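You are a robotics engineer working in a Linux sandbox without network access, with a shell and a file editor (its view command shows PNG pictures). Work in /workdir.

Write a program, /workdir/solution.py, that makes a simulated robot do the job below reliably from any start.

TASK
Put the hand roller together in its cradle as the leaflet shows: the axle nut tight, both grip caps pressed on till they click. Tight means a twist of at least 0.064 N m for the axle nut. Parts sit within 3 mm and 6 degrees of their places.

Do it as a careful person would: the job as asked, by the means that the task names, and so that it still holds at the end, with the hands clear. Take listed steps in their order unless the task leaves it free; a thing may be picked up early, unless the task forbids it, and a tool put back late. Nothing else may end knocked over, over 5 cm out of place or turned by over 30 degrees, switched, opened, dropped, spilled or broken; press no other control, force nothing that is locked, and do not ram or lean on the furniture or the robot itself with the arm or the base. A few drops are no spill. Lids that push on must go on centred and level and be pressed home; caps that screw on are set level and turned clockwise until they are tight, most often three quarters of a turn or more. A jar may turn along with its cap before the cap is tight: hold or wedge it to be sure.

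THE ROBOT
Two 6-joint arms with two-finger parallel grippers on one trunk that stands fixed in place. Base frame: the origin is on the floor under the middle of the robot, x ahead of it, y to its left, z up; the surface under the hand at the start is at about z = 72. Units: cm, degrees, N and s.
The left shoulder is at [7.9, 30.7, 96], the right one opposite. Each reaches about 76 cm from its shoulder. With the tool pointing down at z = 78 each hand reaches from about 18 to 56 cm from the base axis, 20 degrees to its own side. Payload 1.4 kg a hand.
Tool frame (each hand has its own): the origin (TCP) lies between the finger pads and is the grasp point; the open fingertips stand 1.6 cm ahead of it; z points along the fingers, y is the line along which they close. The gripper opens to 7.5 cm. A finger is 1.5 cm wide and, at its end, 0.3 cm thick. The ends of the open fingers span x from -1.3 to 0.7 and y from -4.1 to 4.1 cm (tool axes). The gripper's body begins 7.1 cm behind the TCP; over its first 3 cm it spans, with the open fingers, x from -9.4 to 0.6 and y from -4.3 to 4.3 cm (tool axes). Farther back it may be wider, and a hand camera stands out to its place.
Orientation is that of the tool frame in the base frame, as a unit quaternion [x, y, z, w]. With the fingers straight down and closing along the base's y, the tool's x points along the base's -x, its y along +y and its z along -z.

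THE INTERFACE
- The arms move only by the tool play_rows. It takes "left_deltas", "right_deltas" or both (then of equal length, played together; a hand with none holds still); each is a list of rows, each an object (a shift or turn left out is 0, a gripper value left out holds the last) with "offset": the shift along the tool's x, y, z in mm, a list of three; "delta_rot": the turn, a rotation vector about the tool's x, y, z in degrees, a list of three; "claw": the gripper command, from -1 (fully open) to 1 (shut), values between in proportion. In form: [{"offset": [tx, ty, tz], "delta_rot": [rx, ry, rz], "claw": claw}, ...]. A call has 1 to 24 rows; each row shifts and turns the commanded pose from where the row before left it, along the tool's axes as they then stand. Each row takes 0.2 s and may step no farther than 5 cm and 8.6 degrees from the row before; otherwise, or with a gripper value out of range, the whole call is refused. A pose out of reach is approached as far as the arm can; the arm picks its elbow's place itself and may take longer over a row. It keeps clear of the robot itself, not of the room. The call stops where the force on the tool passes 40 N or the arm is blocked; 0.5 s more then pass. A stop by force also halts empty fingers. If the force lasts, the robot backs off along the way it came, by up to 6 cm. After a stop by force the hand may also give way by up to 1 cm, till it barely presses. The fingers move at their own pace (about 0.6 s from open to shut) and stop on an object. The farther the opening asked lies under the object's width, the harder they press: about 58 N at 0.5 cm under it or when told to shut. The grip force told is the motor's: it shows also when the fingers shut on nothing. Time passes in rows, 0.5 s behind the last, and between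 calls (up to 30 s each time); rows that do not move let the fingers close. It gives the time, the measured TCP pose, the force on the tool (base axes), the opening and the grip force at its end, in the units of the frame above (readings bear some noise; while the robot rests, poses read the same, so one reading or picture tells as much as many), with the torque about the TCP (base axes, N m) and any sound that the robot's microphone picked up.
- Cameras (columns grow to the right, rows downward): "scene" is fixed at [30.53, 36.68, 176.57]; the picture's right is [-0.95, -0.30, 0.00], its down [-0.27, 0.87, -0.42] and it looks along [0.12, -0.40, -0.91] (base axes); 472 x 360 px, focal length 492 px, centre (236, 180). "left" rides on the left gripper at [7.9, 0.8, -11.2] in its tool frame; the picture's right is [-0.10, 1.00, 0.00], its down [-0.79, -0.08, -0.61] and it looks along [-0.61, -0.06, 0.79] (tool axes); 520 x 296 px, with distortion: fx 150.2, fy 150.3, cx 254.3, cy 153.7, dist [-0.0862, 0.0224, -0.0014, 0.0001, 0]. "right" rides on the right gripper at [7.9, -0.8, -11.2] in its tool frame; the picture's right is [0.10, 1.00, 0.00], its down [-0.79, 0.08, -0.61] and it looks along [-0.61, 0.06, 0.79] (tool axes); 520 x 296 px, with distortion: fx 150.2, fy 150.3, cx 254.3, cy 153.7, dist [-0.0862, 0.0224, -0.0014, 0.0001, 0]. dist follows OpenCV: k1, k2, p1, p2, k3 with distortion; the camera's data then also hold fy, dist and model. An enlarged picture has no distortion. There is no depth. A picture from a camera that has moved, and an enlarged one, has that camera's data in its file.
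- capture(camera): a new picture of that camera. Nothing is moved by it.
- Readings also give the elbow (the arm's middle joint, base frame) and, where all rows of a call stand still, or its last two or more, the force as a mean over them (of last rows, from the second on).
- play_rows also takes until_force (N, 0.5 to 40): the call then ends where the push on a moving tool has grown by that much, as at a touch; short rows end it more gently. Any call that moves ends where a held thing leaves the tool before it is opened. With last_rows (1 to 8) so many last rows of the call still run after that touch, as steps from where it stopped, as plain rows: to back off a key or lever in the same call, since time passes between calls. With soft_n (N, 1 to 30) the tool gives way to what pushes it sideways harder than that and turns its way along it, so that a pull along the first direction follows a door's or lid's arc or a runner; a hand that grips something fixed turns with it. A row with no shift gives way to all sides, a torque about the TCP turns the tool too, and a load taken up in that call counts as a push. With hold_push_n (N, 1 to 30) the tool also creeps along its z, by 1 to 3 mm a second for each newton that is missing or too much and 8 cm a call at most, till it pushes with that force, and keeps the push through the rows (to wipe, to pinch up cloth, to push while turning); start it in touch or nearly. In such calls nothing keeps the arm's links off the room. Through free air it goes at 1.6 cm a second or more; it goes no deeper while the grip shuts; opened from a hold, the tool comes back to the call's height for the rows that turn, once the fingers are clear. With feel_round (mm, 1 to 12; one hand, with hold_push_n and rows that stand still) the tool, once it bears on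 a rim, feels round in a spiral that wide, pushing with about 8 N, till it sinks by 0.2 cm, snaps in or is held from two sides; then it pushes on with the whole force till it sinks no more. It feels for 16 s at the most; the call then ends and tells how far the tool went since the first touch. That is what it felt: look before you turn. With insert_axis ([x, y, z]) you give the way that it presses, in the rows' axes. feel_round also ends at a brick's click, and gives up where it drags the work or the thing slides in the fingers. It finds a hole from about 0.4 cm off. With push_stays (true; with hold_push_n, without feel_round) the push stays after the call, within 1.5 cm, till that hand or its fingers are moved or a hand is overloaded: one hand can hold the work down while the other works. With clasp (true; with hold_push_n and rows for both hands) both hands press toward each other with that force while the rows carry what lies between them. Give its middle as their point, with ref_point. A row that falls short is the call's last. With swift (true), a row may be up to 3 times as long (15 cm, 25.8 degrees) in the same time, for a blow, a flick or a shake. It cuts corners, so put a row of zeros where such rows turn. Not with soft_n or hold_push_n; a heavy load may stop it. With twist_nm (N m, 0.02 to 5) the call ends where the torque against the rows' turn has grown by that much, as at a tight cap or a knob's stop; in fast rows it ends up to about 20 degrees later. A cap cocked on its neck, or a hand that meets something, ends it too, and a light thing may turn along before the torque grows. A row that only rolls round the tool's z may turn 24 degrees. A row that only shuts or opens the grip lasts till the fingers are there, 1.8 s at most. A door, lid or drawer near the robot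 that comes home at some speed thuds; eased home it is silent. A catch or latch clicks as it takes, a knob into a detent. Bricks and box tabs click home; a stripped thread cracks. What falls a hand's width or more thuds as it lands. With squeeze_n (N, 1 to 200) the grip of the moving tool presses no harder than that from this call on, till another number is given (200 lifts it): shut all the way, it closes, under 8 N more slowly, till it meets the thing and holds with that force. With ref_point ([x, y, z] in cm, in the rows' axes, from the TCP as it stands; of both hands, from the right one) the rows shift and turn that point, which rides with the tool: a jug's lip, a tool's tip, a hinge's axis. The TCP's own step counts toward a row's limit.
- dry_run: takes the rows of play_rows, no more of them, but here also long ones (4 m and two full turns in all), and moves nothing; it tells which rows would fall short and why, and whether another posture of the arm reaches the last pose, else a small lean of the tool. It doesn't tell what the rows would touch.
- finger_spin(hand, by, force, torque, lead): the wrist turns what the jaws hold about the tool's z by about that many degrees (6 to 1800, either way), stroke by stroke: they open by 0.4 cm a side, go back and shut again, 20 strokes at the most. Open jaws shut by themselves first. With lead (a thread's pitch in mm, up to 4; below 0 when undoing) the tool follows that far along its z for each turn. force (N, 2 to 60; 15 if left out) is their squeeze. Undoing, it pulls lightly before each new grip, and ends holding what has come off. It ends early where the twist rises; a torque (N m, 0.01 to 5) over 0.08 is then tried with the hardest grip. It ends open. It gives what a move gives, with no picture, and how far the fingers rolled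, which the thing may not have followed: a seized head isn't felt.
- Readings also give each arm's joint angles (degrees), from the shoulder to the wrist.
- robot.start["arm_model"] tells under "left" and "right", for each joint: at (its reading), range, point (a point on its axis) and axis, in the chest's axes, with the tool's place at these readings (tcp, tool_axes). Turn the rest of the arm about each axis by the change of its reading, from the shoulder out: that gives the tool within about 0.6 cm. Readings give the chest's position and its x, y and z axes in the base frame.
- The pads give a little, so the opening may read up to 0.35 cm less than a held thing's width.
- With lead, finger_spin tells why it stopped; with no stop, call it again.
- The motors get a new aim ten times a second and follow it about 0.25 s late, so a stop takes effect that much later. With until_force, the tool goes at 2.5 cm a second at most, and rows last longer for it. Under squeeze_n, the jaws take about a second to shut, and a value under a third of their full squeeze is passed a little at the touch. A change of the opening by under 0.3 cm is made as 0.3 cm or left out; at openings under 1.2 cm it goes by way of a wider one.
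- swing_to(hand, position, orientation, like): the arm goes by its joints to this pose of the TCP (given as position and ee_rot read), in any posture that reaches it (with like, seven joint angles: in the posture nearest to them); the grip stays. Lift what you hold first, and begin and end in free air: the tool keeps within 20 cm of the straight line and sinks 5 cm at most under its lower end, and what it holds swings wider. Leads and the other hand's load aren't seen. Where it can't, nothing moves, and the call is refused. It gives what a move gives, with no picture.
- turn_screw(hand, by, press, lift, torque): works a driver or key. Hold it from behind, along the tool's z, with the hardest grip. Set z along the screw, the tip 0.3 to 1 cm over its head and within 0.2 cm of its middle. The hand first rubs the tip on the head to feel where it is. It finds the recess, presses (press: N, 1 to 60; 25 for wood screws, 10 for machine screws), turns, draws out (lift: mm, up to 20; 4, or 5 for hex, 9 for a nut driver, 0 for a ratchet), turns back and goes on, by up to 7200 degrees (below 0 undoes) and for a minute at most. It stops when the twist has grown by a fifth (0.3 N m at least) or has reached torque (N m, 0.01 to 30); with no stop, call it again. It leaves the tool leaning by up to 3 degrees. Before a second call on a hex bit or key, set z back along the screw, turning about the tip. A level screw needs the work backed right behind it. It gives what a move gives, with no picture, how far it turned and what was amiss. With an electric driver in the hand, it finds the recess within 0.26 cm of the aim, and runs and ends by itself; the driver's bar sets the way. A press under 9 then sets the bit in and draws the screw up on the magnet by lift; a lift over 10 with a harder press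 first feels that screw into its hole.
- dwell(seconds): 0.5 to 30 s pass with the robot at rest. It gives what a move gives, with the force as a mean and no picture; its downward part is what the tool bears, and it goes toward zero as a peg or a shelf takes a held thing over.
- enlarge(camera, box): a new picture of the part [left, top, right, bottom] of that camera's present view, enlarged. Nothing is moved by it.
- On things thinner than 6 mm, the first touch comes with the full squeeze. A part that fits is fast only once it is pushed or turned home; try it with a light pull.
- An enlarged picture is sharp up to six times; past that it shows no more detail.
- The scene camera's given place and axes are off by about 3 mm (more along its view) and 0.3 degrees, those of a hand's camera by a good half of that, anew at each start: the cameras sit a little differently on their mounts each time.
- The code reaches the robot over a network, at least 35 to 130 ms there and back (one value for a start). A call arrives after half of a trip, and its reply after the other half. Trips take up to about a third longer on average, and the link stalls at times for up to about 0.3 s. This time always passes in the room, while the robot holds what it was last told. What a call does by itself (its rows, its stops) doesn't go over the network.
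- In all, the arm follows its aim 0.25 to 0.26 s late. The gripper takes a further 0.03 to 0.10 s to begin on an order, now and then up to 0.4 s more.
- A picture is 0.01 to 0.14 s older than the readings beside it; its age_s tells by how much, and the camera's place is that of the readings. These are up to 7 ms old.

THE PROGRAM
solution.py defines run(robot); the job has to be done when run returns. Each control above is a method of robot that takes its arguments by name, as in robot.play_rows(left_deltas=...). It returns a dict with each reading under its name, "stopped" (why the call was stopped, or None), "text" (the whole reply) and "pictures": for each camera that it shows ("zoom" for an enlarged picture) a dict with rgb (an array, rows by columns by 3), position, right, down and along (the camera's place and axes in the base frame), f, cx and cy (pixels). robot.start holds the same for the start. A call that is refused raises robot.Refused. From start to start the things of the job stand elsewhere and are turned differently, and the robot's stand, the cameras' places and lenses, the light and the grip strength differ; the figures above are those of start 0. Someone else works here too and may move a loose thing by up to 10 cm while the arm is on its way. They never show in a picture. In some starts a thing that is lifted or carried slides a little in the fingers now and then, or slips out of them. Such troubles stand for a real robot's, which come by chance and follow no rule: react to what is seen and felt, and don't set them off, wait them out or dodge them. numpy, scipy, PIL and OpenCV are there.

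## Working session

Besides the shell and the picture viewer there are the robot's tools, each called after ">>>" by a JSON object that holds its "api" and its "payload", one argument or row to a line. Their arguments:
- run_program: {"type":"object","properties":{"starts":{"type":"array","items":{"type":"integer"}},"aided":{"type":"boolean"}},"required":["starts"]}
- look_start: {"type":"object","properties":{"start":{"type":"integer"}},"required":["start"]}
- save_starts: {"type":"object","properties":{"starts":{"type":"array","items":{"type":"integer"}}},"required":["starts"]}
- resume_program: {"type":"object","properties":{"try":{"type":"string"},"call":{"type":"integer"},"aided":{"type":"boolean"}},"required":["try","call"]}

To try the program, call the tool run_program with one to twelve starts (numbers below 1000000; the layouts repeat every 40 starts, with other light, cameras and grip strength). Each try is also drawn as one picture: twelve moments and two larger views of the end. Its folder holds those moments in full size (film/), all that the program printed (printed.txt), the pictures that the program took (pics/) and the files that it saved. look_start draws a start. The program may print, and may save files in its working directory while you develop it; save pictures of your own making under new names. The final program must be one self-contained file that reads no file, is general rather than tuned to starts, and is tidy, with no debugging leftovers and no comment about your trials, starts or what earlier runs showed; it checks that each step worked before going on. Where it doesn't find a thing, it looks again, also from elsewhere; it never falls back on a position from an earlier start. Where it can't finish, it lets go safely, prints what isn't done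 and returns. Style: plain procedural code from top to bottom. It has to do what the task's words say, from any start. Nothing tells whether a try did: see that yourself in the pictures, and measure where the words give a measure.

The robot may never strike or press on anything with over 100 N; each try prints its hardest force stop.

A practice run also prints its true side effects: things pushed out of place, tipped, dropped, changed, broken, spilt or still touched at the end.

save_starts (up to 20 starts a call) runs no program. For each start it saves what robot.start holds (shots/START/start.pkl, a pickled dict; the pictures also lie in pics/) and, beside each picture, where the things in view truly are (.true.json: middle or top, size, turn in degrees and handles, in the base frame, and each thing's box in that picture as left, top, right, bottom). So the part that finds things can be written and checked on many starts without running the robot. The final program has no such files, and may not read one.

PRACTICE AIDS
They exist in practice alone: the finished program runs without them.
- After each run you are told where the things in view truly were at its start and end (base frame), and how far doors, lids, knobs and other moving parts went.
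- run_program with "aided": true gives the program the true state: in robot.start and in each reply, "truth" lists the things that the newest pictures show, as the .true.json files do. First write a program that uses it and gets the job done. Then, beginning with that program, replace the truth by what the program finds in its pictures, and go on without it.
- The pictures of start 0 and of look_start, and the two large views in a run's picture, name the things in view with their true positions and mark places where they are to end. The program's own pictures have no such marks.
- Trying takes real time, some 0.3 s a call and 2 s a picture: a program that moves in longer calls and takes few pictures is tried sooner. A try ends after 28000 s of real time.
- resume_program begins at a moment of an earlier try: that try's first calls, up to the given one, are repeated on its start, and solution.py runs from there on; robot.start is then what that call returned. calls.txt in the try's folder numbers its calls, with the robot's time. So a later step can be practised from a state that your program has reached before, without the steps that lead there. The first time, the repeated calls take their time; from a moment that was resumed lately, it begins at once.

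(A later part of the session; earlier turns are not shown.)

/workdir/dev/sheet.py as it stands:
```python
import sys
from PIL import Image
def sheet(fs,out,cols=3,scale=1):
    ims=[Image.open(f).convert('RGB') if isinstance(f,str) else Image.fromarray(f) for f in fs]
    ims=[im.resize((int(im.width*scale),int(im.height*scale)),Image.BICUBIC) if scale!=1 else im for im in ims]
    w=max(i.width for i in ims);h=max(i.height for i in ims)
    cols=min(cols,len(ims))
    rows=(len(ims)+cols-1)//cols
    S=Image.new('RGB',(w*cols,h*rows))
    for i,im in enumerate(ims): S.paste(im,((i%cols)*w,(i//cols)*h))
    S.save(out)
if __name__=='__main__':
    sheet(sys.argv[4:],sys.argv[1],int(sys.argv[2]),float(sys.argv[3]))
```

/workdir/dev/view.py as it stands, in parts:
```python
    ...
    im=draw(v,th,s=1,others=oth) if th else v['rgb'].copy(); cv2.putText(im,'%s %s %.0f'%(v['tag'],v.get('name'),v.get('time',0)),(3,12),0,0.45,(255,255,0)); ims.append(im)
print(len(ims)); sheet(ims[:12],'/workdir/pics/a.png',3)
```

>>> {"api": "run_program", "payload": {
  "starts": [20,21,22,23,24,25,26,27,28,29]
}}

```text
start 20: the program ran to its end; ended at 1434 s after 1046 calls; force stops 0; side effects: none; picture: runs/047_start20/film.png
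truly, at the start (base frame, cm): nylon bush middle [35.2, 26.0, 73.3], turned 178.0 degrees; roller core middle [24.5, 14.8, 76.1], turned -29.0 degrees; rubber sleeve middle [37.5, 1.0, 76.1], turned 127.0 degrees; nylon bush middle [41.0, 22.0, 73.3], turned 90.0 degrees; wooden grip middle [41.1, -19.3, 73.7], turned 150.0 degrees; side arm middle [25.5, -8.0, 74.7], turned -38.0 degrees; axle nut middle [34.1, -5.0, 73.1], turned 68.0 degrees; grip cap middle [33.6, -36.7, 73.2], turned 162.0 degrees; grip cap middle [25.6, 0.3, 73.2], turned 100.0 degrees; roller frame middle [43.0, -3.7, 77.7], turned -90.0 degrees; project board middle [37.5, -2.0, 74.3], turned -90.0 degrees; hand roller leaflet middle [67.3, -8.7, 85.3], turned -88.0 degrees
truly, at the end (base frame, cm): nylon bush middle [43.1, 4.1, 73.6], turned -151.0 degrees; roller core middle [43.1, 4.0, 77.1], turned -127.0 degrees; rubber sleeve middle [43.1, 4.0, 77.1], turned 71.0 degrees; nylon bush middle [43.1, 4.0, 80.6], turned 138.0 degrees; wooden grip middle [43.0, -7.1, 77.1], turned -91.0 degrees; side arm middle [43.0, -3.6, 79.9], turned -90.0 degrees; axle nut middle [43.1, 4.0, 82.2], turned 43.0 degrees; grip cap middle [43.0, -3.8, 79.2], turned -80.0 degrees; grip cap middle [43.0, -10.6, 79.2], turned -127.0 degrees
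The roller is together, its nut tight and both caps clicked on.

start 21: the program ran to its end; ended at 1417 s after 1220 calls; force stops 0; side effects: br lower tipped; picture: runs/047_start21/film.png
truly, at the start (base frame, cm): nylon bush middle [31.3, -6.5, 73.3], turned 55.0 degrees; roller core middle [38.2, 11.6, 76.1], turned 162.0 degrees; rubber sleeve middle [25.2, 36.2, 76.1], turned -82.0 degrees; nylon bush middle [41.0, 32.0, 73.3], turned 90.0 degrees; wooden grip middle [34.2, -23.7, 73.7], turned -93.0 degrees; side arm middle [37.1, 22.9, 74.3], turned 173.0 degrees; axle nut middle [41.4, -7.9, 73.1], turned 25.0 degrees; grip cap middle [36.1, 7.2, 73.2], turned 36.0 degrees; grip cap middle [21.4, -16.6, 73.2], turned -164.0 degrees; roller frame middle [43.0, 6.3, 77.7], turned -90.0 degrees; project board middle [37.5, 8.0, 74.3], turned -90.0 degrees; hand roller leaflet middle [68.9, 3.8, 85.3], turned -96.0 degrees
truly, at the end (base frame, cm): nylon bush middle [41.7, 14.3, 74.0], turned 76.0 degrees; roller core middle [37.1, 14.0, 73.8], turned 90.0 degrees; rubber sleeve middle [34.0, 7.9, 74.4], turned -10.0 degrees; nylon bush middle [41.0, 32.0, 73.3], turned 90.0 degrees; wooden grip middle [34.2, -23.7, 73.7], turned -93.0 degrees; side arm middle [37.1, 22.9, 74.3], turned 178.0 degrees; axle nut middle [41.4, -7.9, 73.1], turned 25.0 degrees; grip cap middle [36.3, 7.2, 73.2], turned 37.0 degrees; grip cap middle [21.4, -16.6, 73.2], turned -164.0 degrees; roller frame middle [38.0, 6.5, 73.5], turned -88.0 degrees; project board middle [37.5, 8.0, 74.3], turned -90.0 degrees
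Trying again: the lower bush has shifted too far in the fingers
Trying again: the sleeve has shifted too far in the fingers
Trying again: the sleeve is not down on its seat
Trying again: the sleeve has shifted too far in the fingers
Trying again: the sleeve is not down on its seat
Trying again: the sleeve has slipped out of the fingers
Trying again: the sleeve is not down on its seat
Trying again: the sleeve has shifted too far in the fingers
Giving up: the sleeve could not be fitted
While taking the hands away: the left hand did not get there (stopped in row 9 (left hand): the held thing left the tool; the commanded pose is now the measured one)
Not done: sleeve, upper bush, grip, arm, nut, near cap, far cap

start 22: the program ran to its end; ended at 1550 s after 1153 calls; force stops 0; side effects: none; picture: runs/047_start22/film.png
truly, at the start (base frame, cm): nylon bush middle [32.1, 12.3, 73.3], turned -57.0 degrees; roller core middle [44.5, 6.2, 76.1], turned 36.0 degrees; rubber sleeve middle [48.9, 13.7, 76.1], turned 104.0 degrees; nylon bush middle [51.0, 27.0, 73.3], turned 90.0 degrees; wooden grip middle [44.3, -32.1, 73.7], turned 154.0 degrees; side arm middle [37.7, -8.0, 74.7], turned 101.0 degrees; axle nut middle [35.2, -25.6, 73.1], turned 1.0 degrees; grip cap middle [38.7, -21.6, 73.2], turned -48.0 degrees; grip cap middle [32.5, -29.5, 73.2], turned -95.0 degrees; project board middle [47.5, 3.0, 74.3], turned -90.0 degrees; roller frame middle [53.0, 1.3, 77.7], turned -90.0 degrees
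truly, at the end (base frame, cm): nylon bush middle [53.0, 9.0, 73.6], turned -21.0 degrees; roller core middle [53.0, 9.0, 77.1], turned 45.0 degrees; rubber sleeve middle [53.1, 9.1, 77.1], turned 109.0 degrees; nylon bush middle [53.0, 9.0, 80.5], turned -114.0 degrees; wooden grip middle [53.1, -2.2, 77.1], turned -89.0 degrees; side arm middle [53.0, 1.3, 79.9], turned -90.0 degrees; axle nut middle [53.0, 9.0, 82.2], turned 38.0 degrees; grip cap middle [53.1, -5.6, 79.2], turned -87.0 degrees; grip cap middle [53.0, 1.2, 79.2], turned -25.0 degrees
The roller is together, its nut tight and both caps clicked on.

start 23: the program ran to its end; ended at 831 s after 654 calls; force stops 0; side effects: none; picture: runs/047_start23/film.png
truly, at the start (base frame, cm): nylon bush middle [48.0, 32.5, 73.3], turned 72.0 degrees; roller core middle [41.2, 32.8, 76.1], turned 48.0 degrees; rubber sleeve middle [44.8, 25.0, 76.1], turned -105.0 degrees; nylon bush middle [56.0, 27.0, 73.3], turned 90.0 degrees; wooden grip middle [53.9, -30.5, 73.7], turned 2.0 degrees; side arm middle [38.4, -2.8, 74.3], turned -127.0 degrees; axle nut middle [42.9, -29.1, 73.1], turned 113.0 degrees; grip cap middle [50.4, -5.5, 73.2], turned -47.0 degrees; grip cap middle [34.9, -23.7, 72.7], turned 84.0 degrees; project board middle [52.5, 3.0, 74.3], turned -90.0 degrees; roller frame middle [58.0, 1.3, 77.7], turned -90.0 degrees
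truly, at the end (base frame, cm): nylon bush middle [58.0, 9.0, 73.6], turned 57.0 degrees; roller core middle [58.0, 9.0, 77.1], turned 25.0 degrees; rubber sleeve middle [58.0, 9.0, 77.1], turned -114.0 degrees; nylon bush middle [58.0, 9.0, 80.5], turned 71.0 degrees; wooden grip middle [58.1, -2.2, 77.1], turned 90.0 degrees; side arm middle [45.0, 5.8, 73.6], turned -123.0 degrees; axle nut middle [42.9, -29.1, 73.1], turned 113.0 degrees; grip cap middle [50.4, -5.5, 73.2], turned -47.0 degrees; grip cap middle [34.9, -23.7, 72.7], turned 84.0 degrees
Trying again: the right hand did not get there (stopped in row 9 (right hand): the held thing left the tool; the commanded pose is now the measured one)
Trying again: the arm cannot be brought to its place
Trying again: the arm cannot be brought to its place
Trying again: the arm cannot be brought to its place
Trying again: the arm cannot be brought to its place
Trying again: the arm cannot be brought to its place
Trying again: the arm cannot be brought to its place
Giving up: the arm could not be fitted
Not done: arm, nut, near cap, far cap

start 24: the program ran to its end; ended at 1600 s after 1302 calls; force stops 0; side effects: none; picture: runs/047_start24/film.png
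truly, at the start (base frame, cm): nylon bush middle [34.3, 30.3, 73.3], turned 58.0 degrees; roller core middle [32.2, 39.2, 76.1], turned 165.0 degrees; rubber sleeve middle [39.6, 46.8, 76.1], turned -134.0 degrees; nylon bush middle [51.0, 37.0, 73.3], turned 90.0 degrees; wooden grip middle [35.8, -15.0, 73.7], turned -177.0 degrees; side arm middle [47.7, -8.0, 74.3], turned 161.0 degrees; axle nut middle [50.6, 25.9, 73.1], turned -107.0 degrees; grip cap middle [30.0, 15.5, 72.6], turned -127.0 degrees; grip cap middle [44.1, 11.2, 73.2], turned 96.0 degrees; project board middle [47.5, 13.0, 74.3], turned -90.0 degrees; roller frame middle [53.0, 11.3, 77.7], turned -90.0 degrees
truly, at the end (base frame, cm): nylon bush middle [53.1, 19.1, 73.6], turned -43.0 degrees; roller core middle [53.1, 19.1, 77.1], turned 139.0 degrees; rubber sleeve middle [53.1, 19.2, 77.1], turned -175.0 degrees; nylon bush middle [53.1, 19.1, 80.5], turned -27.0 degrees; wooden grip middle [53.1, 7.9, 77.1], turned 90.0 degrees; side arm middle [53.0, 11.3, 79.9], turned -90.0 degrees; axle nut middle [53.1, 19.0, 82.2], turned -34.0 degrees; grip cap middle [53.1, 4.4, 79.2], turned -62.0 degrees; grip cap middle [53.1, 11.2, 79.2], turned 31.0 degrees; project board middle [47.5, 13.0, 74.3], turned -90.0 degrees; roller frame middle [53.1, 11.3, 77.7], turned -90.0 degrees
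Trying again: the nut is not where it was
Trying again: the far cap has shifted too far in the fingers
The roller is together, its nut tight and both caps clicked on.

start 25: the program ran to its end; ended at 1834 s after 1369 calls; force stops 0; side effects: br nut on the floor; picture: runs/047_start25/film.png
truly, at the start (base frame, cm): nylon bush middle [48.2, 28.5, 73.3], turned 94.0 degrees; roller core middle [38.0, 17.3, 76.1], turned 129.0 degrees; rubber sleeve middle [55.2, 19.0, 76.1], turned 165.0 degrees; nylon bush middle [56.0, 32.0, 73.3], turned 90.0 degrees; wooden grip middle [36.9, -15.1, 73.7], turned 105.0 degrees; side arm middle [43.5, 7.3, 75.1], turned -90.0 degrees; axle nut middle [36.5, 12.0, 73.1], turned -88.0 degrees; grip cap middle [42.2, 18.5, 73.2], turned -9.0 degrees; grip cap middle [48.2, -21.2, 73.2], turned 149.0 degrees; project board middle [52.5, 8.0, 74.3], turned -90.0 degrees; roller frame middle [58.0, 6.3, 77.7], turned -90.0 degrees
truly, at the end (base frame, cm): roller core middle [52.9, 17.3, 77.1], turned 141.0 degrees; rubber sleeve middle [52.8, 17.3, 77.1], turned 170.0 degrees; nylon bush middle [52.9, 17.3, 80.6], turned 89.0 degrees; wooden grip middle [53.0, 6.1, 77.1], turned 90.0 degrees; side arm middle [58.9, 5.7, 74.3], turned -90.0 degrees; axle nut middle [56.9, 7.9, 0.5], turned -83.0 degrees; grip cap middle [42.8, 25.1, 73.2], turned 10.0 degrees; grip cap middle [42.7, -16.3, 73.2], turned -51.0 degrees; project board middle [47.5, 11.3, 74.3], turned -89.0 degrees; roller frame middle [53.0, 9.6, 77.7], turned -89.0 degrees
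Trying again: the lower bush is not where it was
Trying again: the left hand is held back by something
Trying again: the left hand did not get there (None)
Trying again: the arm is not where it was
Trying again: the arm is not down on its seat
Trying again: the arm is nowhere to be seen
Trying again: the arm is nowhere to be seen
Trying again: the arm is nowhere to be seen
Giving up: the arm could not be fitted
Not done: arm, nut, near cap, far cap

start 26: the program ran to its end; ended at 1807 s after 1347 calls; force stops 0; side effects: none; picture: runs/047_start26/film.png
truly, at the start (base frame, cm): nylon bush middle [40.1, 29.8, 73.3], turned -172.0 degrees; roller core middle [49.8, 15.5, 76.1], turned 124.0 degrees; rubber sleeve middle [39.2, 7.9, 76.1], turned 14.0 degrees; nylon bush middle [56.0, 37.0, 73.3], turned 90.0 degrees; wooden grip middle [43.5, -23.5, 73.7], turned -124.0 degrees; side arm middle [54.8, 47.3, 74.3], turned 10.0 degrees; axle nut middle [57.0, -20.3, 73.1], turned -79.0 degrees; grip cap middle [50.5, -5.1, 73.2], turned -91.0 degrees; grip cap middle [38.5, 13.1, 73.2], turned 18.0 degrees; project board middle [52.5, 13.0, 74.3], turned -90.0 degrees; roller frame middle [58.0, 11.3, 77.7], turned -90.0 degrees
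truly, at the end (base frame, cm): nylon bush middle [58.1, 18.9, 73.6], turned 173.0 degrees; roller core middle [58.1, 18.9, 77.1], turned 125.0 degrees; rubber sleeve middle [58.1, 18.9, 77.1], turned 41.0 degrees; nylon bush middle [58.1, 18.9, 80.5], turned 62.0 degrees; wooden grip middle [58.1, 7.7, 77.1], turned -89.0 degrees; side arm middle [58.1, 11.1, 79.9], turned -90.0 degrees; axle nut middle [58.1, 18.9, 82.2], turned 82.0 degrees; grip cap middle [58.1, 11.1, 79.2], turned -59.0 degrees; grip cap middle [58.1, 4.3, 79.2], turned 11.0 degrees; project board middle [52.5, 13.0, 74.3], turned -90.0 degrees
Trying again: the core has shifted too far in the fingers
Trying again: the right hand did not get there (None)
The roller is together, its nut tight and both caps clicked on.

start 27: the program ran to its end; ended at 1746 s after 1467 calls; force stops 0; side effects: none; picture: runs/047_start27/film.png
truly, at the start (base frame, cm): nylon bush middle [27.4, 11.1, 73.3], turned 103.0 degrees; roller core middle [46.1, 18.6, 76.1], turned 131.0 degrees; rubber sleeve middle [40.4, -6.5, 76.1], turned -137.0 degrees; nylon bush middle [46.0, 32.0, 73.3], turned 90.0 degrees; wooden grip middle [44.0, -22.9, 73.7], turned 111.0 degrees; side arm middle [40.5, 16.4, 74.3], turned -81.0 degrees; axle nut middle [25.7, -11.0, 73.0], turned -165.0 degrees; grip cap middle [30.7, -14.3, 73.2], turned 46.0 degrees; grip cap middle [36.2, -26.9, 73.2], turned 113.0 degrees; project board middle [42.5, 8.0, 74.3], turned -90.0 degrees; roller frame middle [48.0, 6.3, 77.7], turned -90.0 degrees
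truly, at the end (base frame, cm): nylon bush middle [48.0, 14.1, 73.6], turned 74.0 degrees; roller core middle [48.1, 14.1, 77.1], turned -146.0 degrees; rubber sleeve middle [48.1, 14.1, 77.1], turned 146.0 degrees; nylon bush middle [48.1, 14.1, 80.5], turned 128.0 degrees; wooden grip middle [48.0, 2.9, 77.1], turned -90.0 degrees; side arm middle [48.0, 6.4, 79.9], turned -91.0 degrees; axle nut middle [48.1, 14.1, 82.2], turned -95.0 degrees; grip cap middle [48.0, -0.5, 79.2], turned -52.0 degrees; grip cap middle [48.0, 6.3, 79.2], turned 146.0 degrees; project board middle [42.5, 8.0, 74.3], turned -90.0 degrees; roller frame middle [48.0, 6.4, 77.7], turned -90.0 degrees
Trying again: the sleeve has shifted too far in the fingers
Trying again: the sleeve has shifted too far in the fingers
The roller is together, its nut tight and both caps clicked on.

start 28: the program ran to its end; ended at 1491 s after 1101 calls; force stops 0; side effects: none; picture: runs/047_start28/film.png
truly, at the start (base frame, cm): nylon bush middle [31.2, 5.7, 73.3], turned 104.0 degrees; roller core middle [41.5, 27.0, 76.1], turned -132.0 degrees; rubber sleeve middle [33.4, 28.4, 76.1], turned -81.0 degrees; nylon bush middle [51.0, 32.0, 73.3], turned 90.0 degrees; wooden grip middle [31.9, -21.6, 73.7], turned -128.0 degrees; side arm middle [36.3, 37.9, 74.3], turned 162.0 degrees; axle nut middle [47.6, 18.9, 73.1], turned 28.0 degrees; grip cap middle [35.5, -6.6, 73.2], turned -17.0 degrees; grip cap middle [47.1, 8.7, 73.2], turned 147.0 degrees; project board middle [47.5, 8.0, 74.3], turned -90.0 degrees; roller frame middle [53.0, 6.3, 77.7], turned -90.0 degrees
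truly, at the end (base frame, cm): nylon bush middle [53.1, 14.1, 73.6], turned -117.0 degrees; roller core middle [53.1, 14.1, 77.1], turned 105.0 degrees; rubber sleeve middle [53.1, 14.1, 77.1], turned -93.0 degrees; nylon bush middle [53.1, 14.1, 80.5], turned -127.0 degrees; wooden grip middle [53.1, 2.8, 77.1], turned -89.0 degrees; side arm middle [53.1, 6.3, 79.9], turned -90.0 degrees; axle nut middle [53.1, 14.1, 82.2], turned 44.0 degrees; grip cap middle [53.1, -0.5, 79.2], turned 4.0 degrees; grip cap middle [53.1, 6.3, 79.2], turned 154.0 degrees
The roller is together, its nut tight and both caps clicked on.

start 29: the program ran to its end; ended at 2038 s after 1771 calls; force stops 0; side effects: none; picture: runs/047_start29/film.png
truly, at the start (base frame, cm): nylon bush middle [52.1, 22.7, 73.3], turned -80.0 degrees; roller core middle [41.6, 24.6, 76.1], turned 119.0 degrees; rubber sleeve middle [49.6, 37.8, 76.1], turned 119.0 degrees; nylon bush middle [61.0, 27.0, 73.3], turned 90.0 degrees; wooden grip middle [51.7, -31.6, 73.7], turned 175.0 degrees; side arm middle [47.2, 1.7, 74.3], turned -26.0 degrees; axle nut middle [56.3, 9.1, 73.1], turned -28.0 degrees; grip cap middle [42.3, -24.4, 73.2], turned -82.0 degrees; project board middle [57.5, 3.0, 74.3], turned -90.0 degrees; roller frame middle [63.0, 1.3, 77.7], turned -90.0 degrees
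truly, at the end (base frame, cm): roller core middle [63.1, 9.0, 77.1], turned 113.0 degrees; rubber sleeve middle [63.1, 9.0, 77.1], turned 84.0 degrees; nylon bush middle [63.1, 8.9, 80.5], turned 69.0 degrees; wooden grip middle [63.1, -2.2, 77.1], turned -89.0 degrees; side arm middle [63.1, 1.2, 79.9], turned -90.0 degrees; axle nut middle [63.1, 9.0, 82.2], turned -24.0 degrees; grip cap middle [63.1, -5.6, 79.2], turned -128.0 degrees; grip cap middle [63.1, 1.2, 79.2], turned 6.0 degrees
Trying again: the arm has shifted too far in the fingers
Trying again: the arm has shifted too far in the fingers
Trying again: the arm has shifted too far in the fingers
The roller is together, its nut tight and both caps clicked on.
```

```bash
cd /workdir; ls runs/047_start21 runs/047_start21/film; ls runs/047_start21/pics | wc -l; head -5 runs/047_start21/calls.txt | cut -c1-300; cat dev/lib.py
```

```text
runs/047_start21:
calls.txt
film
film.png
pics
printed.txt
solution.py

runs/047_start21/film:
00_0s.png
01_36s.png
02_110s.png
03_160s.png
04_225s.png
05_315s.png
06_482s.png
07_683s.png
08_842s.png
09_993s.png
10_1224s.png
11_1417s.png
976
1 1.8 s play_rows
2 3.2 s play_rows
3 3.3 s enlarge
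4 4.8 s play_rows
5 4.9 s enlarge
import glob, os, pickle, sys, time
for _f in sorted(glob.glob('/workdir/src/[a-y]_*.py')):
    exec(compile(open(_f).read(), _f, 'exec'), globals())
cv2.setNumThreads(1)
np.set_printoptions(precision=2,suppress=True,linewidth=170)
from sheet import sheet
LOG=[]
KEEP=('rgb','T','f','centre','hand','tool','width','fixed')
def keep(v,**tags):
    if '/runs/' in os.getcwd():
        e={k:v[k] for k in KEEP if k in v}|tags; e['jpg']=cv2.imencode('.jpg',e.pop('rgb'),[1,97,cv2.IMWRITE_JPEG_SAMPLING_FACTOR,cv2.IMWRITE_JPEG_SAMPLING_FACTOR_444])[1]
        with open('log.pkl','ab') as f: pickle.dump(e,f)
    return v
def save():
    with open('log.pkl','ab') as f: pickle.dump(dict(tag='end',looks=LOOKS,origin=world['origin']),f)
def revive(v):
    return make_view(dict(rgb=v['rgb'],f=v['f'],cx=v['centre'][0]+.5,cy=v['centre'][1]+.5),v['T'])|v
def load(run,tags=None,names=None):
    f=open(f'/workdir/runs/{run}/log.pkl','rb'); L=[]
    while f.peek(1):
        e=pickle.load(f); L+=e if isinstance(e,list) else [e]
    L=[v for v in L if (not tags or v['tag'] in tags) and (not names or v.get('name') in names)]
    for v in L:
        if 'jpg' in v: v['rgb']=cv2.imdecode(v.pop('jpg'),1)
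    return [revive(v) if 'rgb' in v else v for v in L]
def dbg_checkpoint(name): checkpoint(name)
def rectify(v,o,a,b,ra,rb,res):
    """picture on the plane o + s a + t b; s to the right, t upward"""
    s=np.arange(ra[0],ra[1],res);t=np.arange(rb[1],rb[0],-res)
    P=np.array(o,float)+s[None,:,None]*np.array(a,float)+t[:,None,None]*np.array(b,float)
    im=cv2.remap(v['rgb'],project(v,P).astype(np.float32),None,cv2.INTER_CUBIC)
    for k in np.arange(np.ceil(ra[0]*2),ra[1]*2)/2:
        x=int(round((k-ra[0])/res)); cv2.line(im,(x,im.shape[0]-8),(x,im.shape[0]),(255,255,0),1)
        if k%1==0: cv2.putText(im,'%g'%k,(x-5,im.shape[0]-11),0,0.38,(255,255,0))
    for k in np.arange(np.ceil(rb[0]*2),rb[1]*2)/2:
        y=int(round((rb[1]-k)/res)); cv2.line(im,(0,y),(8,y),(255,255,0),1)
        if k%1==0: cv2.putText(im,'%g'%k,(10,y+4),0,0.38,(255,255,0))
    return im
def dbg(*a): print('%5.0f'%world['reply'].get('time',0),*[('%.2f'%x if isinstance(x,(float,np.floating)) else np.array(x) if isinstance(x,tuple) else x) for x in a],flush=True)
def dbg_keep(v,tag,name=None,T=None):
    keep(v,tag=tag,name=name,fit=T,things={k:dict(t) for k,t in things.items()},time=world['reply'].get('time',0),held=arms[v['hand']]['held'])
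def goto(hand,T):
    c=read_of(hand,T); assert room_left(hand,c)>0,(T,joints_for(hand,c))
    r=play(hand,sweep(hand,arms[hand]['read'],c)+[c])
    if r['stopped']: print('STOP',r['stopped'])
TRUTH={}
LIMIT=[2300]
class Abort(Exception): pass
def dbg_reply(reply):
    world["reply"] = {**world.get("reply", {}), **reply}
    if reply.get('time',0)>LIMIT[0]: raise Abort()
    odd=[l for l in (reply.get('text') or '').split('\n') if l.strip() and not l.startswith(('time:','left_','right_','chest'))]
    odd=[l for l in odd if 'picture' not in l and 'zoom' not in l and 'joints allow' not in l and 'of its own' not in l and 'stops so far' not in l]
    if odd: dbg('NOTE',getattr(world.get('robot'),'n',0),' | '.join(odd)[:300])
    for t in reply.get('truth') or []:
        k=(t['name'],tuple(t['centre']),t['yaw']//5,t.get('tilt',0)//3)
        if k not in TRUTH and t['name'] not in('project board',) and 'leaflet' not in t['name']:
            TRUTH[k]=1; dbg('      T',t['name'],np.array(t['centre'])-world['origin'],t['yaw'],t.get('tilt',0))
LOOKS=[]
def dbg_look(view,fit): world["last_look"]=view; LOOKS.append(np.r_[world['reply'].get('time',0),twist_between(view["T"], fit[0], view["tool"][:3, 3])*[10,10,10,57,57,57]])
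def dbg_unfixed(view):
    if not view['fixed']: dbg('UNFIXED'); dbg_keep(view,'unfixed')
def boot(robot):
    wake(robot); find_mat()
def draw(v,things,s=2,others=(),hand=False,crop=None):
    im=cv2.resize(v['rgb'],None,fx=s,fy=s,interpolation=cv2.INTER_CUBIC); im=(255*(im/255.)**0.75).astype(np.uint8)
    P=[]
    for kind,T in things:
        sh=SHAPES[kind] if isinstance(kind,str) else kind
        pts,_=shown_edges(v,sh,T,others); P.append(carry(T,pts))
    if hand: P.append(carry(v['tool'],hand_points(v['width'])))
    for u in (project(v,np.concatenate(P))+0.5)*s-0.5:
        if abs(u).max()<5000: cv2.circle(im,tuple(int(round(x)) for x in u),0 if s<2 else 1,(255,0,255),-1)
    if crop:
        c=((project(v,np.concatenate(P)).mean(0) if len(np.concatenate(P)) else np.array([260,148]))*s).astype(int); w,h=crop
        x=np.clip(c[0]-w//2,0,im.shape[1]-w);y=np.clip(c[1]-h//2,0,im.shape[0]-h); im=im[y:y+h,x:x+w]
    return im
def show(T): return '%s tilt %.1f yaw %.1f'%(T[:3,3],angle_between(T[:3,2],UP),heading(T[:3,0]))
class Counted:
    def __init__(s,robot,n=0): s._r=robot; s.n=n
    def __getattr__(s,k):
        f=getattr(s._r,k)
        if k in('start','Refused'): return f
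        def g(*a,**kw):
            r=f(*a,**kw); s.n+=1; return r
        return g
def checkpoint(tag):
    n=world['robot'].n
    pickle.dump(({k:v for k,v in world.items() if k not in('robot','reply','views','last_look','mishaps')},arms,things),open('state_%d.pkl'%n,'wb')); dbg('CHECKPOINT',tag,n)
def restore(robot,run,n):
    w,a,t=pickle.load(open('/workdir/runs/%s/state_%d.pkl'%(run,n),'rb'))
    world.update(w); arms.update(a); things.update(t); world['robot']=Counted(robot,n); world['reply']={}
    world['mishaps']=(Trouble,ValueError,robot.Refused)
    for a in arms.values(): a.setdefault('watcher',None); a.setdefault('ahead',np.zeros(3))
    take_in(robot.start)
def dbg_frame(hand):
    n=arms[hand]['held']; things[n]['T']=tool(hand)@arms[hand]['hold']; C=corners_of(n)
    v=close_up(hand,np.r_[C,C-2*UP]); F=things['frame']['T']
    G,s,_=fit_shape([v],SHAPES['frame'],F,spread_of((0.15,.15,.05),0.01),others_than('frame','fixtures'),0.25); dbg_keep(v,'gate','frame',G)
    return 'frame seen %s %.2f'%((G-F)[:3,3]*10,s)
def dbg_ahead(hand):
    if np.linalg.norm(arms[hand]['ahead'])>1.4: dbg('AHEAD',hand,arms[hand]['ahead'],arms[hand]['force'])
```

View /workdir/runs/047_start21/film.png

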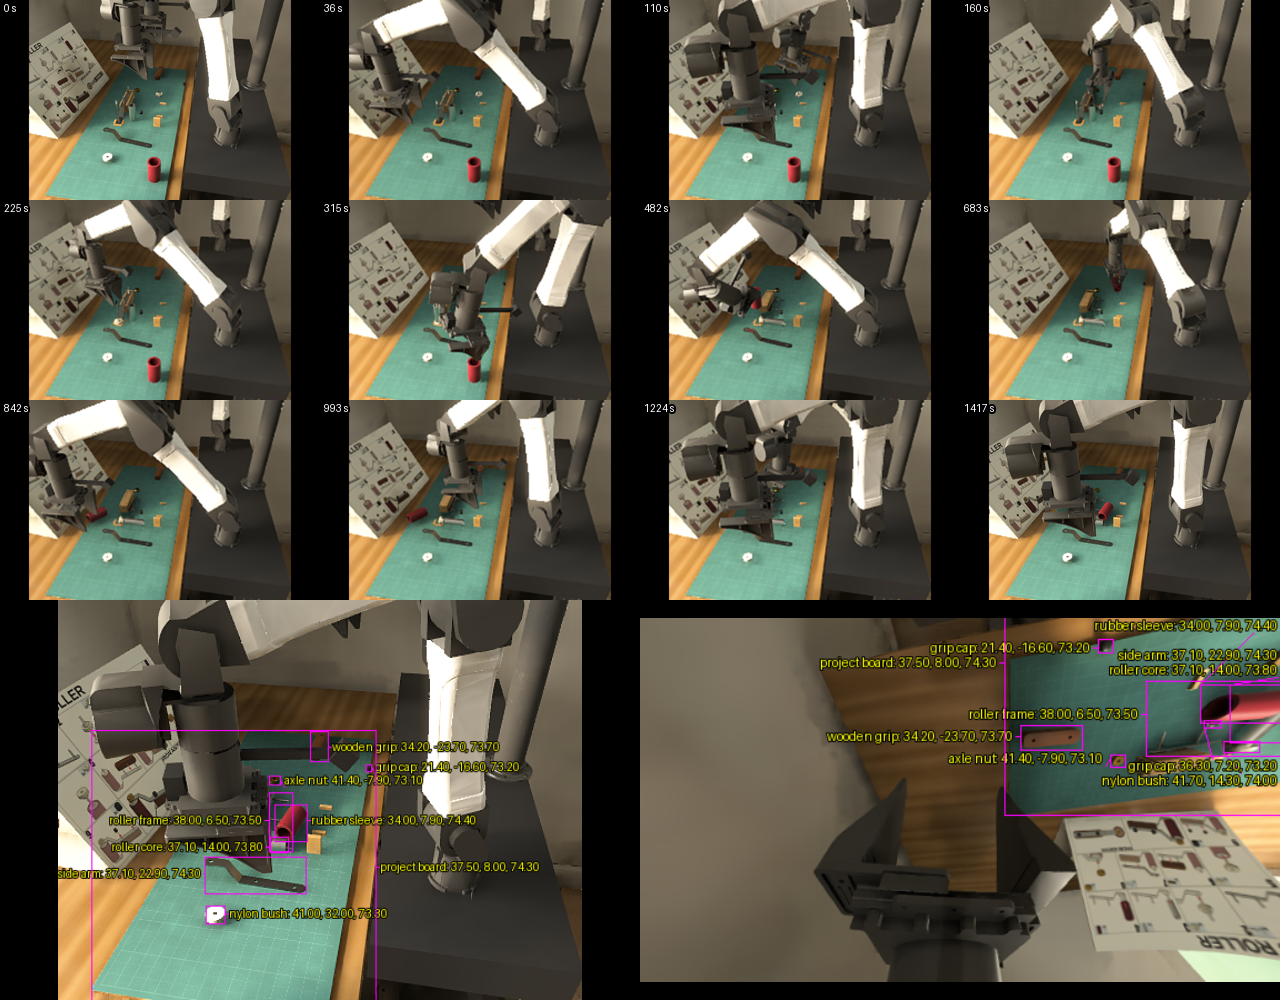

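```bash
cd /workdir/runs/047_start21; ls pics | sed -n '1,12p'; cat pics/$(ls pics | grep json | sed -n 5p); echo; cat ../../dev/sheet.py; awk '$2>300 && $2<500' calls.txt | awk '{printf "%s:%s:%s ", $1,$2,substr($4,1,1)}'; echo; cat printed.txt | head -20
```

```text
000_left.json
000_left.png
000_right.json
000_right.png
000_scene.json
000_scene.png
003_zoom.json
003_zoom.png
005_zoom.json
005_zoom.png
006_zoom.json
006_zoom.png
{"position": [29.99, 22.77, 104.18], "right": [0.0983, 0.9951, -0.0017], "down": [0.7814, -0.0761, 0.6193], "along": [0.6162, -0.0623, -0.7851], "f": 173.0, "cx": 260.4, "cy": 190.2, "age_s": 0.098}
import sys
from PIL import Image
def sheet(fs,out,cols=3,scale=1):
    ims=[Image.open(f).convert('RGB') if isinstance(f,str) else Image.fromarray(f) for f in fs]
    ims=[im.resize((int(im.width*scale),int(im.height*scale)),Image.BICUBIC) if scale!=1 else im for im in ims]
    w=max(i.width for i in ims);h=max(i.height for i in ims)
    cols=min(cols,len(ims))
    rows=(len(ims)+cols-1)//cols
    S=Image.new('RGB',(w*cols,h*rows))
    for i,im in enumerate(ims): S.paste(im,((i%cols)*w,(i//cols)*h))
    S.save(out)
if __name__=='__main__':
    sheet(sys.argv[4:],sys.argv[1],int(sys.argv[2]),float(sys.argv[3]))
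255:300.6:p 256:303.5:p 257:305.0:p 258:305.1:e 259:305.2:e 260:305.4:e 261:305.5:e 262:305.6:e 263:308.6:p 264:308.8:e 265:308.9:e 266:309.1:e 267:309.2:e 268:309.3:e 269:315.4:p 270:315.6:e 271:317.0:d 272:317.1:e 273:317.4:e 274:321.0:p 275:321.1:e 276:322.5:d 277:322.6:e 278:322.8:e 279:327.0:p 280:328.4:p 281:328.5:e 282:329.9:d 283:330.1:e 284:330.2:e 285:331.3:p 286:332.1:p 287:333.1:p 288:334.0:p 289:336.6:p 290:336.7:e 291:336.9:e 292:338.3:p 293:338.4:e 294:343.3:p 295:343.4:e 296:343.6:e 297:344.6:p 298:345.4:p 299:346.2:p 300:347.0:p 301:347.1:e 302:348.0:p 303:348.8:p 304:349.7:p 305:350.5:p 306:350.6:e 307:351.4:p 308:352.2:p 309:353.1:p 310:353.9:p 311:354.7:p 312:355.6:p 313:356.4:p 314:357.2:p 315:358.0:p 316:358.9:p 317:359.7:p 318:359.8:e 319:360.7:p 320:361.6:p 321:362.4:p 322:363.3:p 323:364.1:p 324:364.9:p 325:365.1:e 326:365.9:p 327:366.7:p 328:367.6:p 329:368.4:p 330:369.2:p 331:370.1:p 332:370.9:p 333:371.7:p 334:371.9:e 335:373.0:p 336:374.2:p 337:375.3:p 338:376.1:p 339:377.0:p 340:377.8:p 341:378.6:p 342:379.4:p 343:380.3:p 344:381.1:p 345:381.9:p 346:382.8:p 347:383.6:p 348:384.4:p 349:385.2:p 350:385.4:e 351:386.2:p 352:387.0:p 353:387.9:p 354:388.7:p 355:389.5:p 356:390.4:p 357:391.2:p 358:392.0:p 359:392.9:p 360:393.7:p 361:394.6:p 362:395.5:p 363:396.3:p 364:396.4:e 365:397.3:p 366:398.1:p 367:398.9:p 368:399.1:e 369:400.8:d 370:402.2:p 371:403.3:p 372:409.1:p 373:409.9:p 374:410.0:e 375:411.5:d 376:411.6:e 377:412.4:p 378:413.2:p 379:414.1:p 380:415.0:p 381:415.8:p 382:416.8:p 383:417.7:p 384:418.5:p 385:419.3:p 386:420.2:p 387:421.4:p 388:422.8:p 389:424.0:p 390:426.7:p 391:428.1:p 392:428.2:e 393:428.4:e 394:433.6:p 395:433.8:e 396:435.2:d 397:435.3:e 398:435.4:e 399:440.2:p 400:440.3:e 401:440.4:e 402:443.7:p 403:443.8:e 404:444.0:e 405:445.8:p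 406:447.2:p 407:447.3:e 408:447.5:e 409:448.5:p 410:449.4:p 411:450.4:p 412:451.2:p 413:452.1:p 414:452.9:p 415:455.7:p 416:455.8:e 417:456.0:e 418:457.4:p 419:458.4:p 420:458.6:e 421:464.2:p 422:466.4:p 423:466.5:e 424:468.0:d 425:468.1:e 426:468.3:e 427:469.2:p 428:470.0:p 429:470.9:p 430:471.7:p 431:472.5:p 432:472.6:e 433:473.5:p 434:474.3:p 435:475.1:p 436:476.0:p 437:476.1:e 438:476.9:p 439:477.8:p 440:478.6:p 441:479.4:p 442:480.3:p 443:480.4:e 444:481.3:p 445:482.1:p 446:482.9:p 447:483.7:p 448:484.0:e 449:484.8:p 450:485.6:p 451:486.5:p 452:487.3:p 453:488.1:p 454:489.0:p 455:489.8:p 456:490.6:p 457:491.5:p 458:492.3:p 459:493.1:p 460:493.9:p 461:495.4:p 462:496.6:p 463:498.0:p 
Trying again: the lower bush has shifted too far in the fingers
Trying again: the sleeve has shifted too far in the fingers
Trying again: the sleeve is not down on its seat
Trying again: the sleeve has shifted too far in the fingers
Trying again: the sleeve is not down on its seat
Trying again: the sleeve has slipped out of the fingers
Trying again: the sleeve is not down on its seat
Trying again: the sleeve has shifted too far in the fingers
Giving up: the sleeve could not be fitted
While taking the hands away: the left hand did not get there (stopped in row 9 (left hand): the held thing left the tool; the commanded pose is now the measured one)
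Not done: sleeve, upper bush, grip, arm, nut, near cap, far cap
```

```bash
cd /workdir; cat > dev/pp.py <<'E'
import sys,glob,os,cv2,numpy as np
from PIL import Image
from sheet import sheet
run,a,b=sys.argv[1],int(sys.argv[2]),int(sys.argv[3]); step=int(sys.argv[4]) if len(sys.argv)>4 else 1; sc=float(sys.argv[5]) if len(sys.argv)>5 else 0.62
fs=[(int(os.path.basename(f).split('_')[0]),f) for f in glob.glob(f'/workdir/runs/{run}/pics/*_zoom.png')]
T={int(l.split()[0]):l.split()[1] for l in open(f'/workdir/runs/{run}/calls.txt')}
ims=[]
for n,f in sorted(x for x in fs if a<=x[0]<=b)[::step]:
    im=np.array(Image.open(f).convert('RGB')); im=cv2.resize(im,None,fx=sc*520/im.shape[1],fy=sc*520/im.shape[1],interpolation=cv2.INTER_AREA); im=(255*(im/255.)**0.8).astype(np.uint8)
    cv2.putText(im,'%d %ss'%(n,T.get(n)),(3,14),0,0.5,(255,255,0),1); ims.append(im[:int(300*sc)])
sheet(ims,'/workdir/pics/a.png',max(1,int(1650/(520*sc))))
print(len(ims))
E
cd dev; python3 pp.py 047_start21 277 404
```

```text
33
```

View /workdir/pics/a.png

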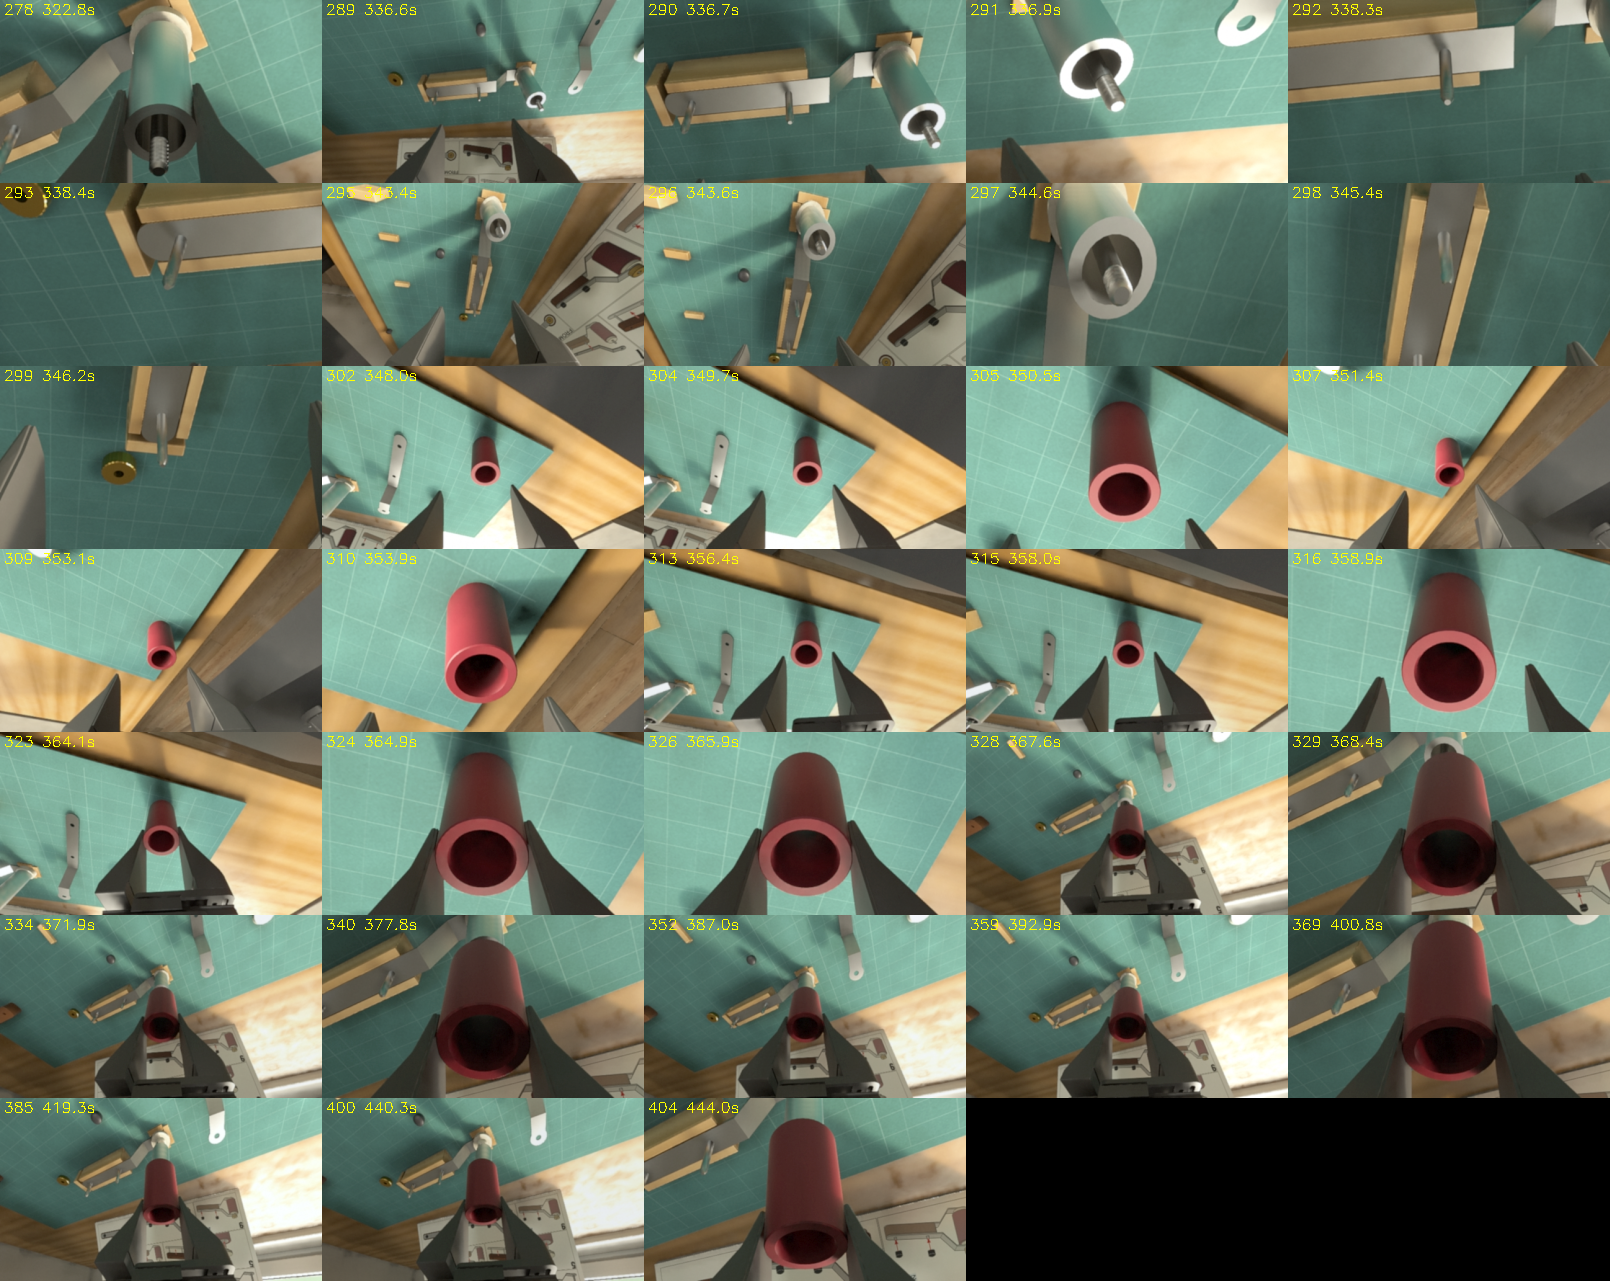

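```bash
cd /workdir/dev; python3 pp.py 047_start21 369 470
```

```text
23
```

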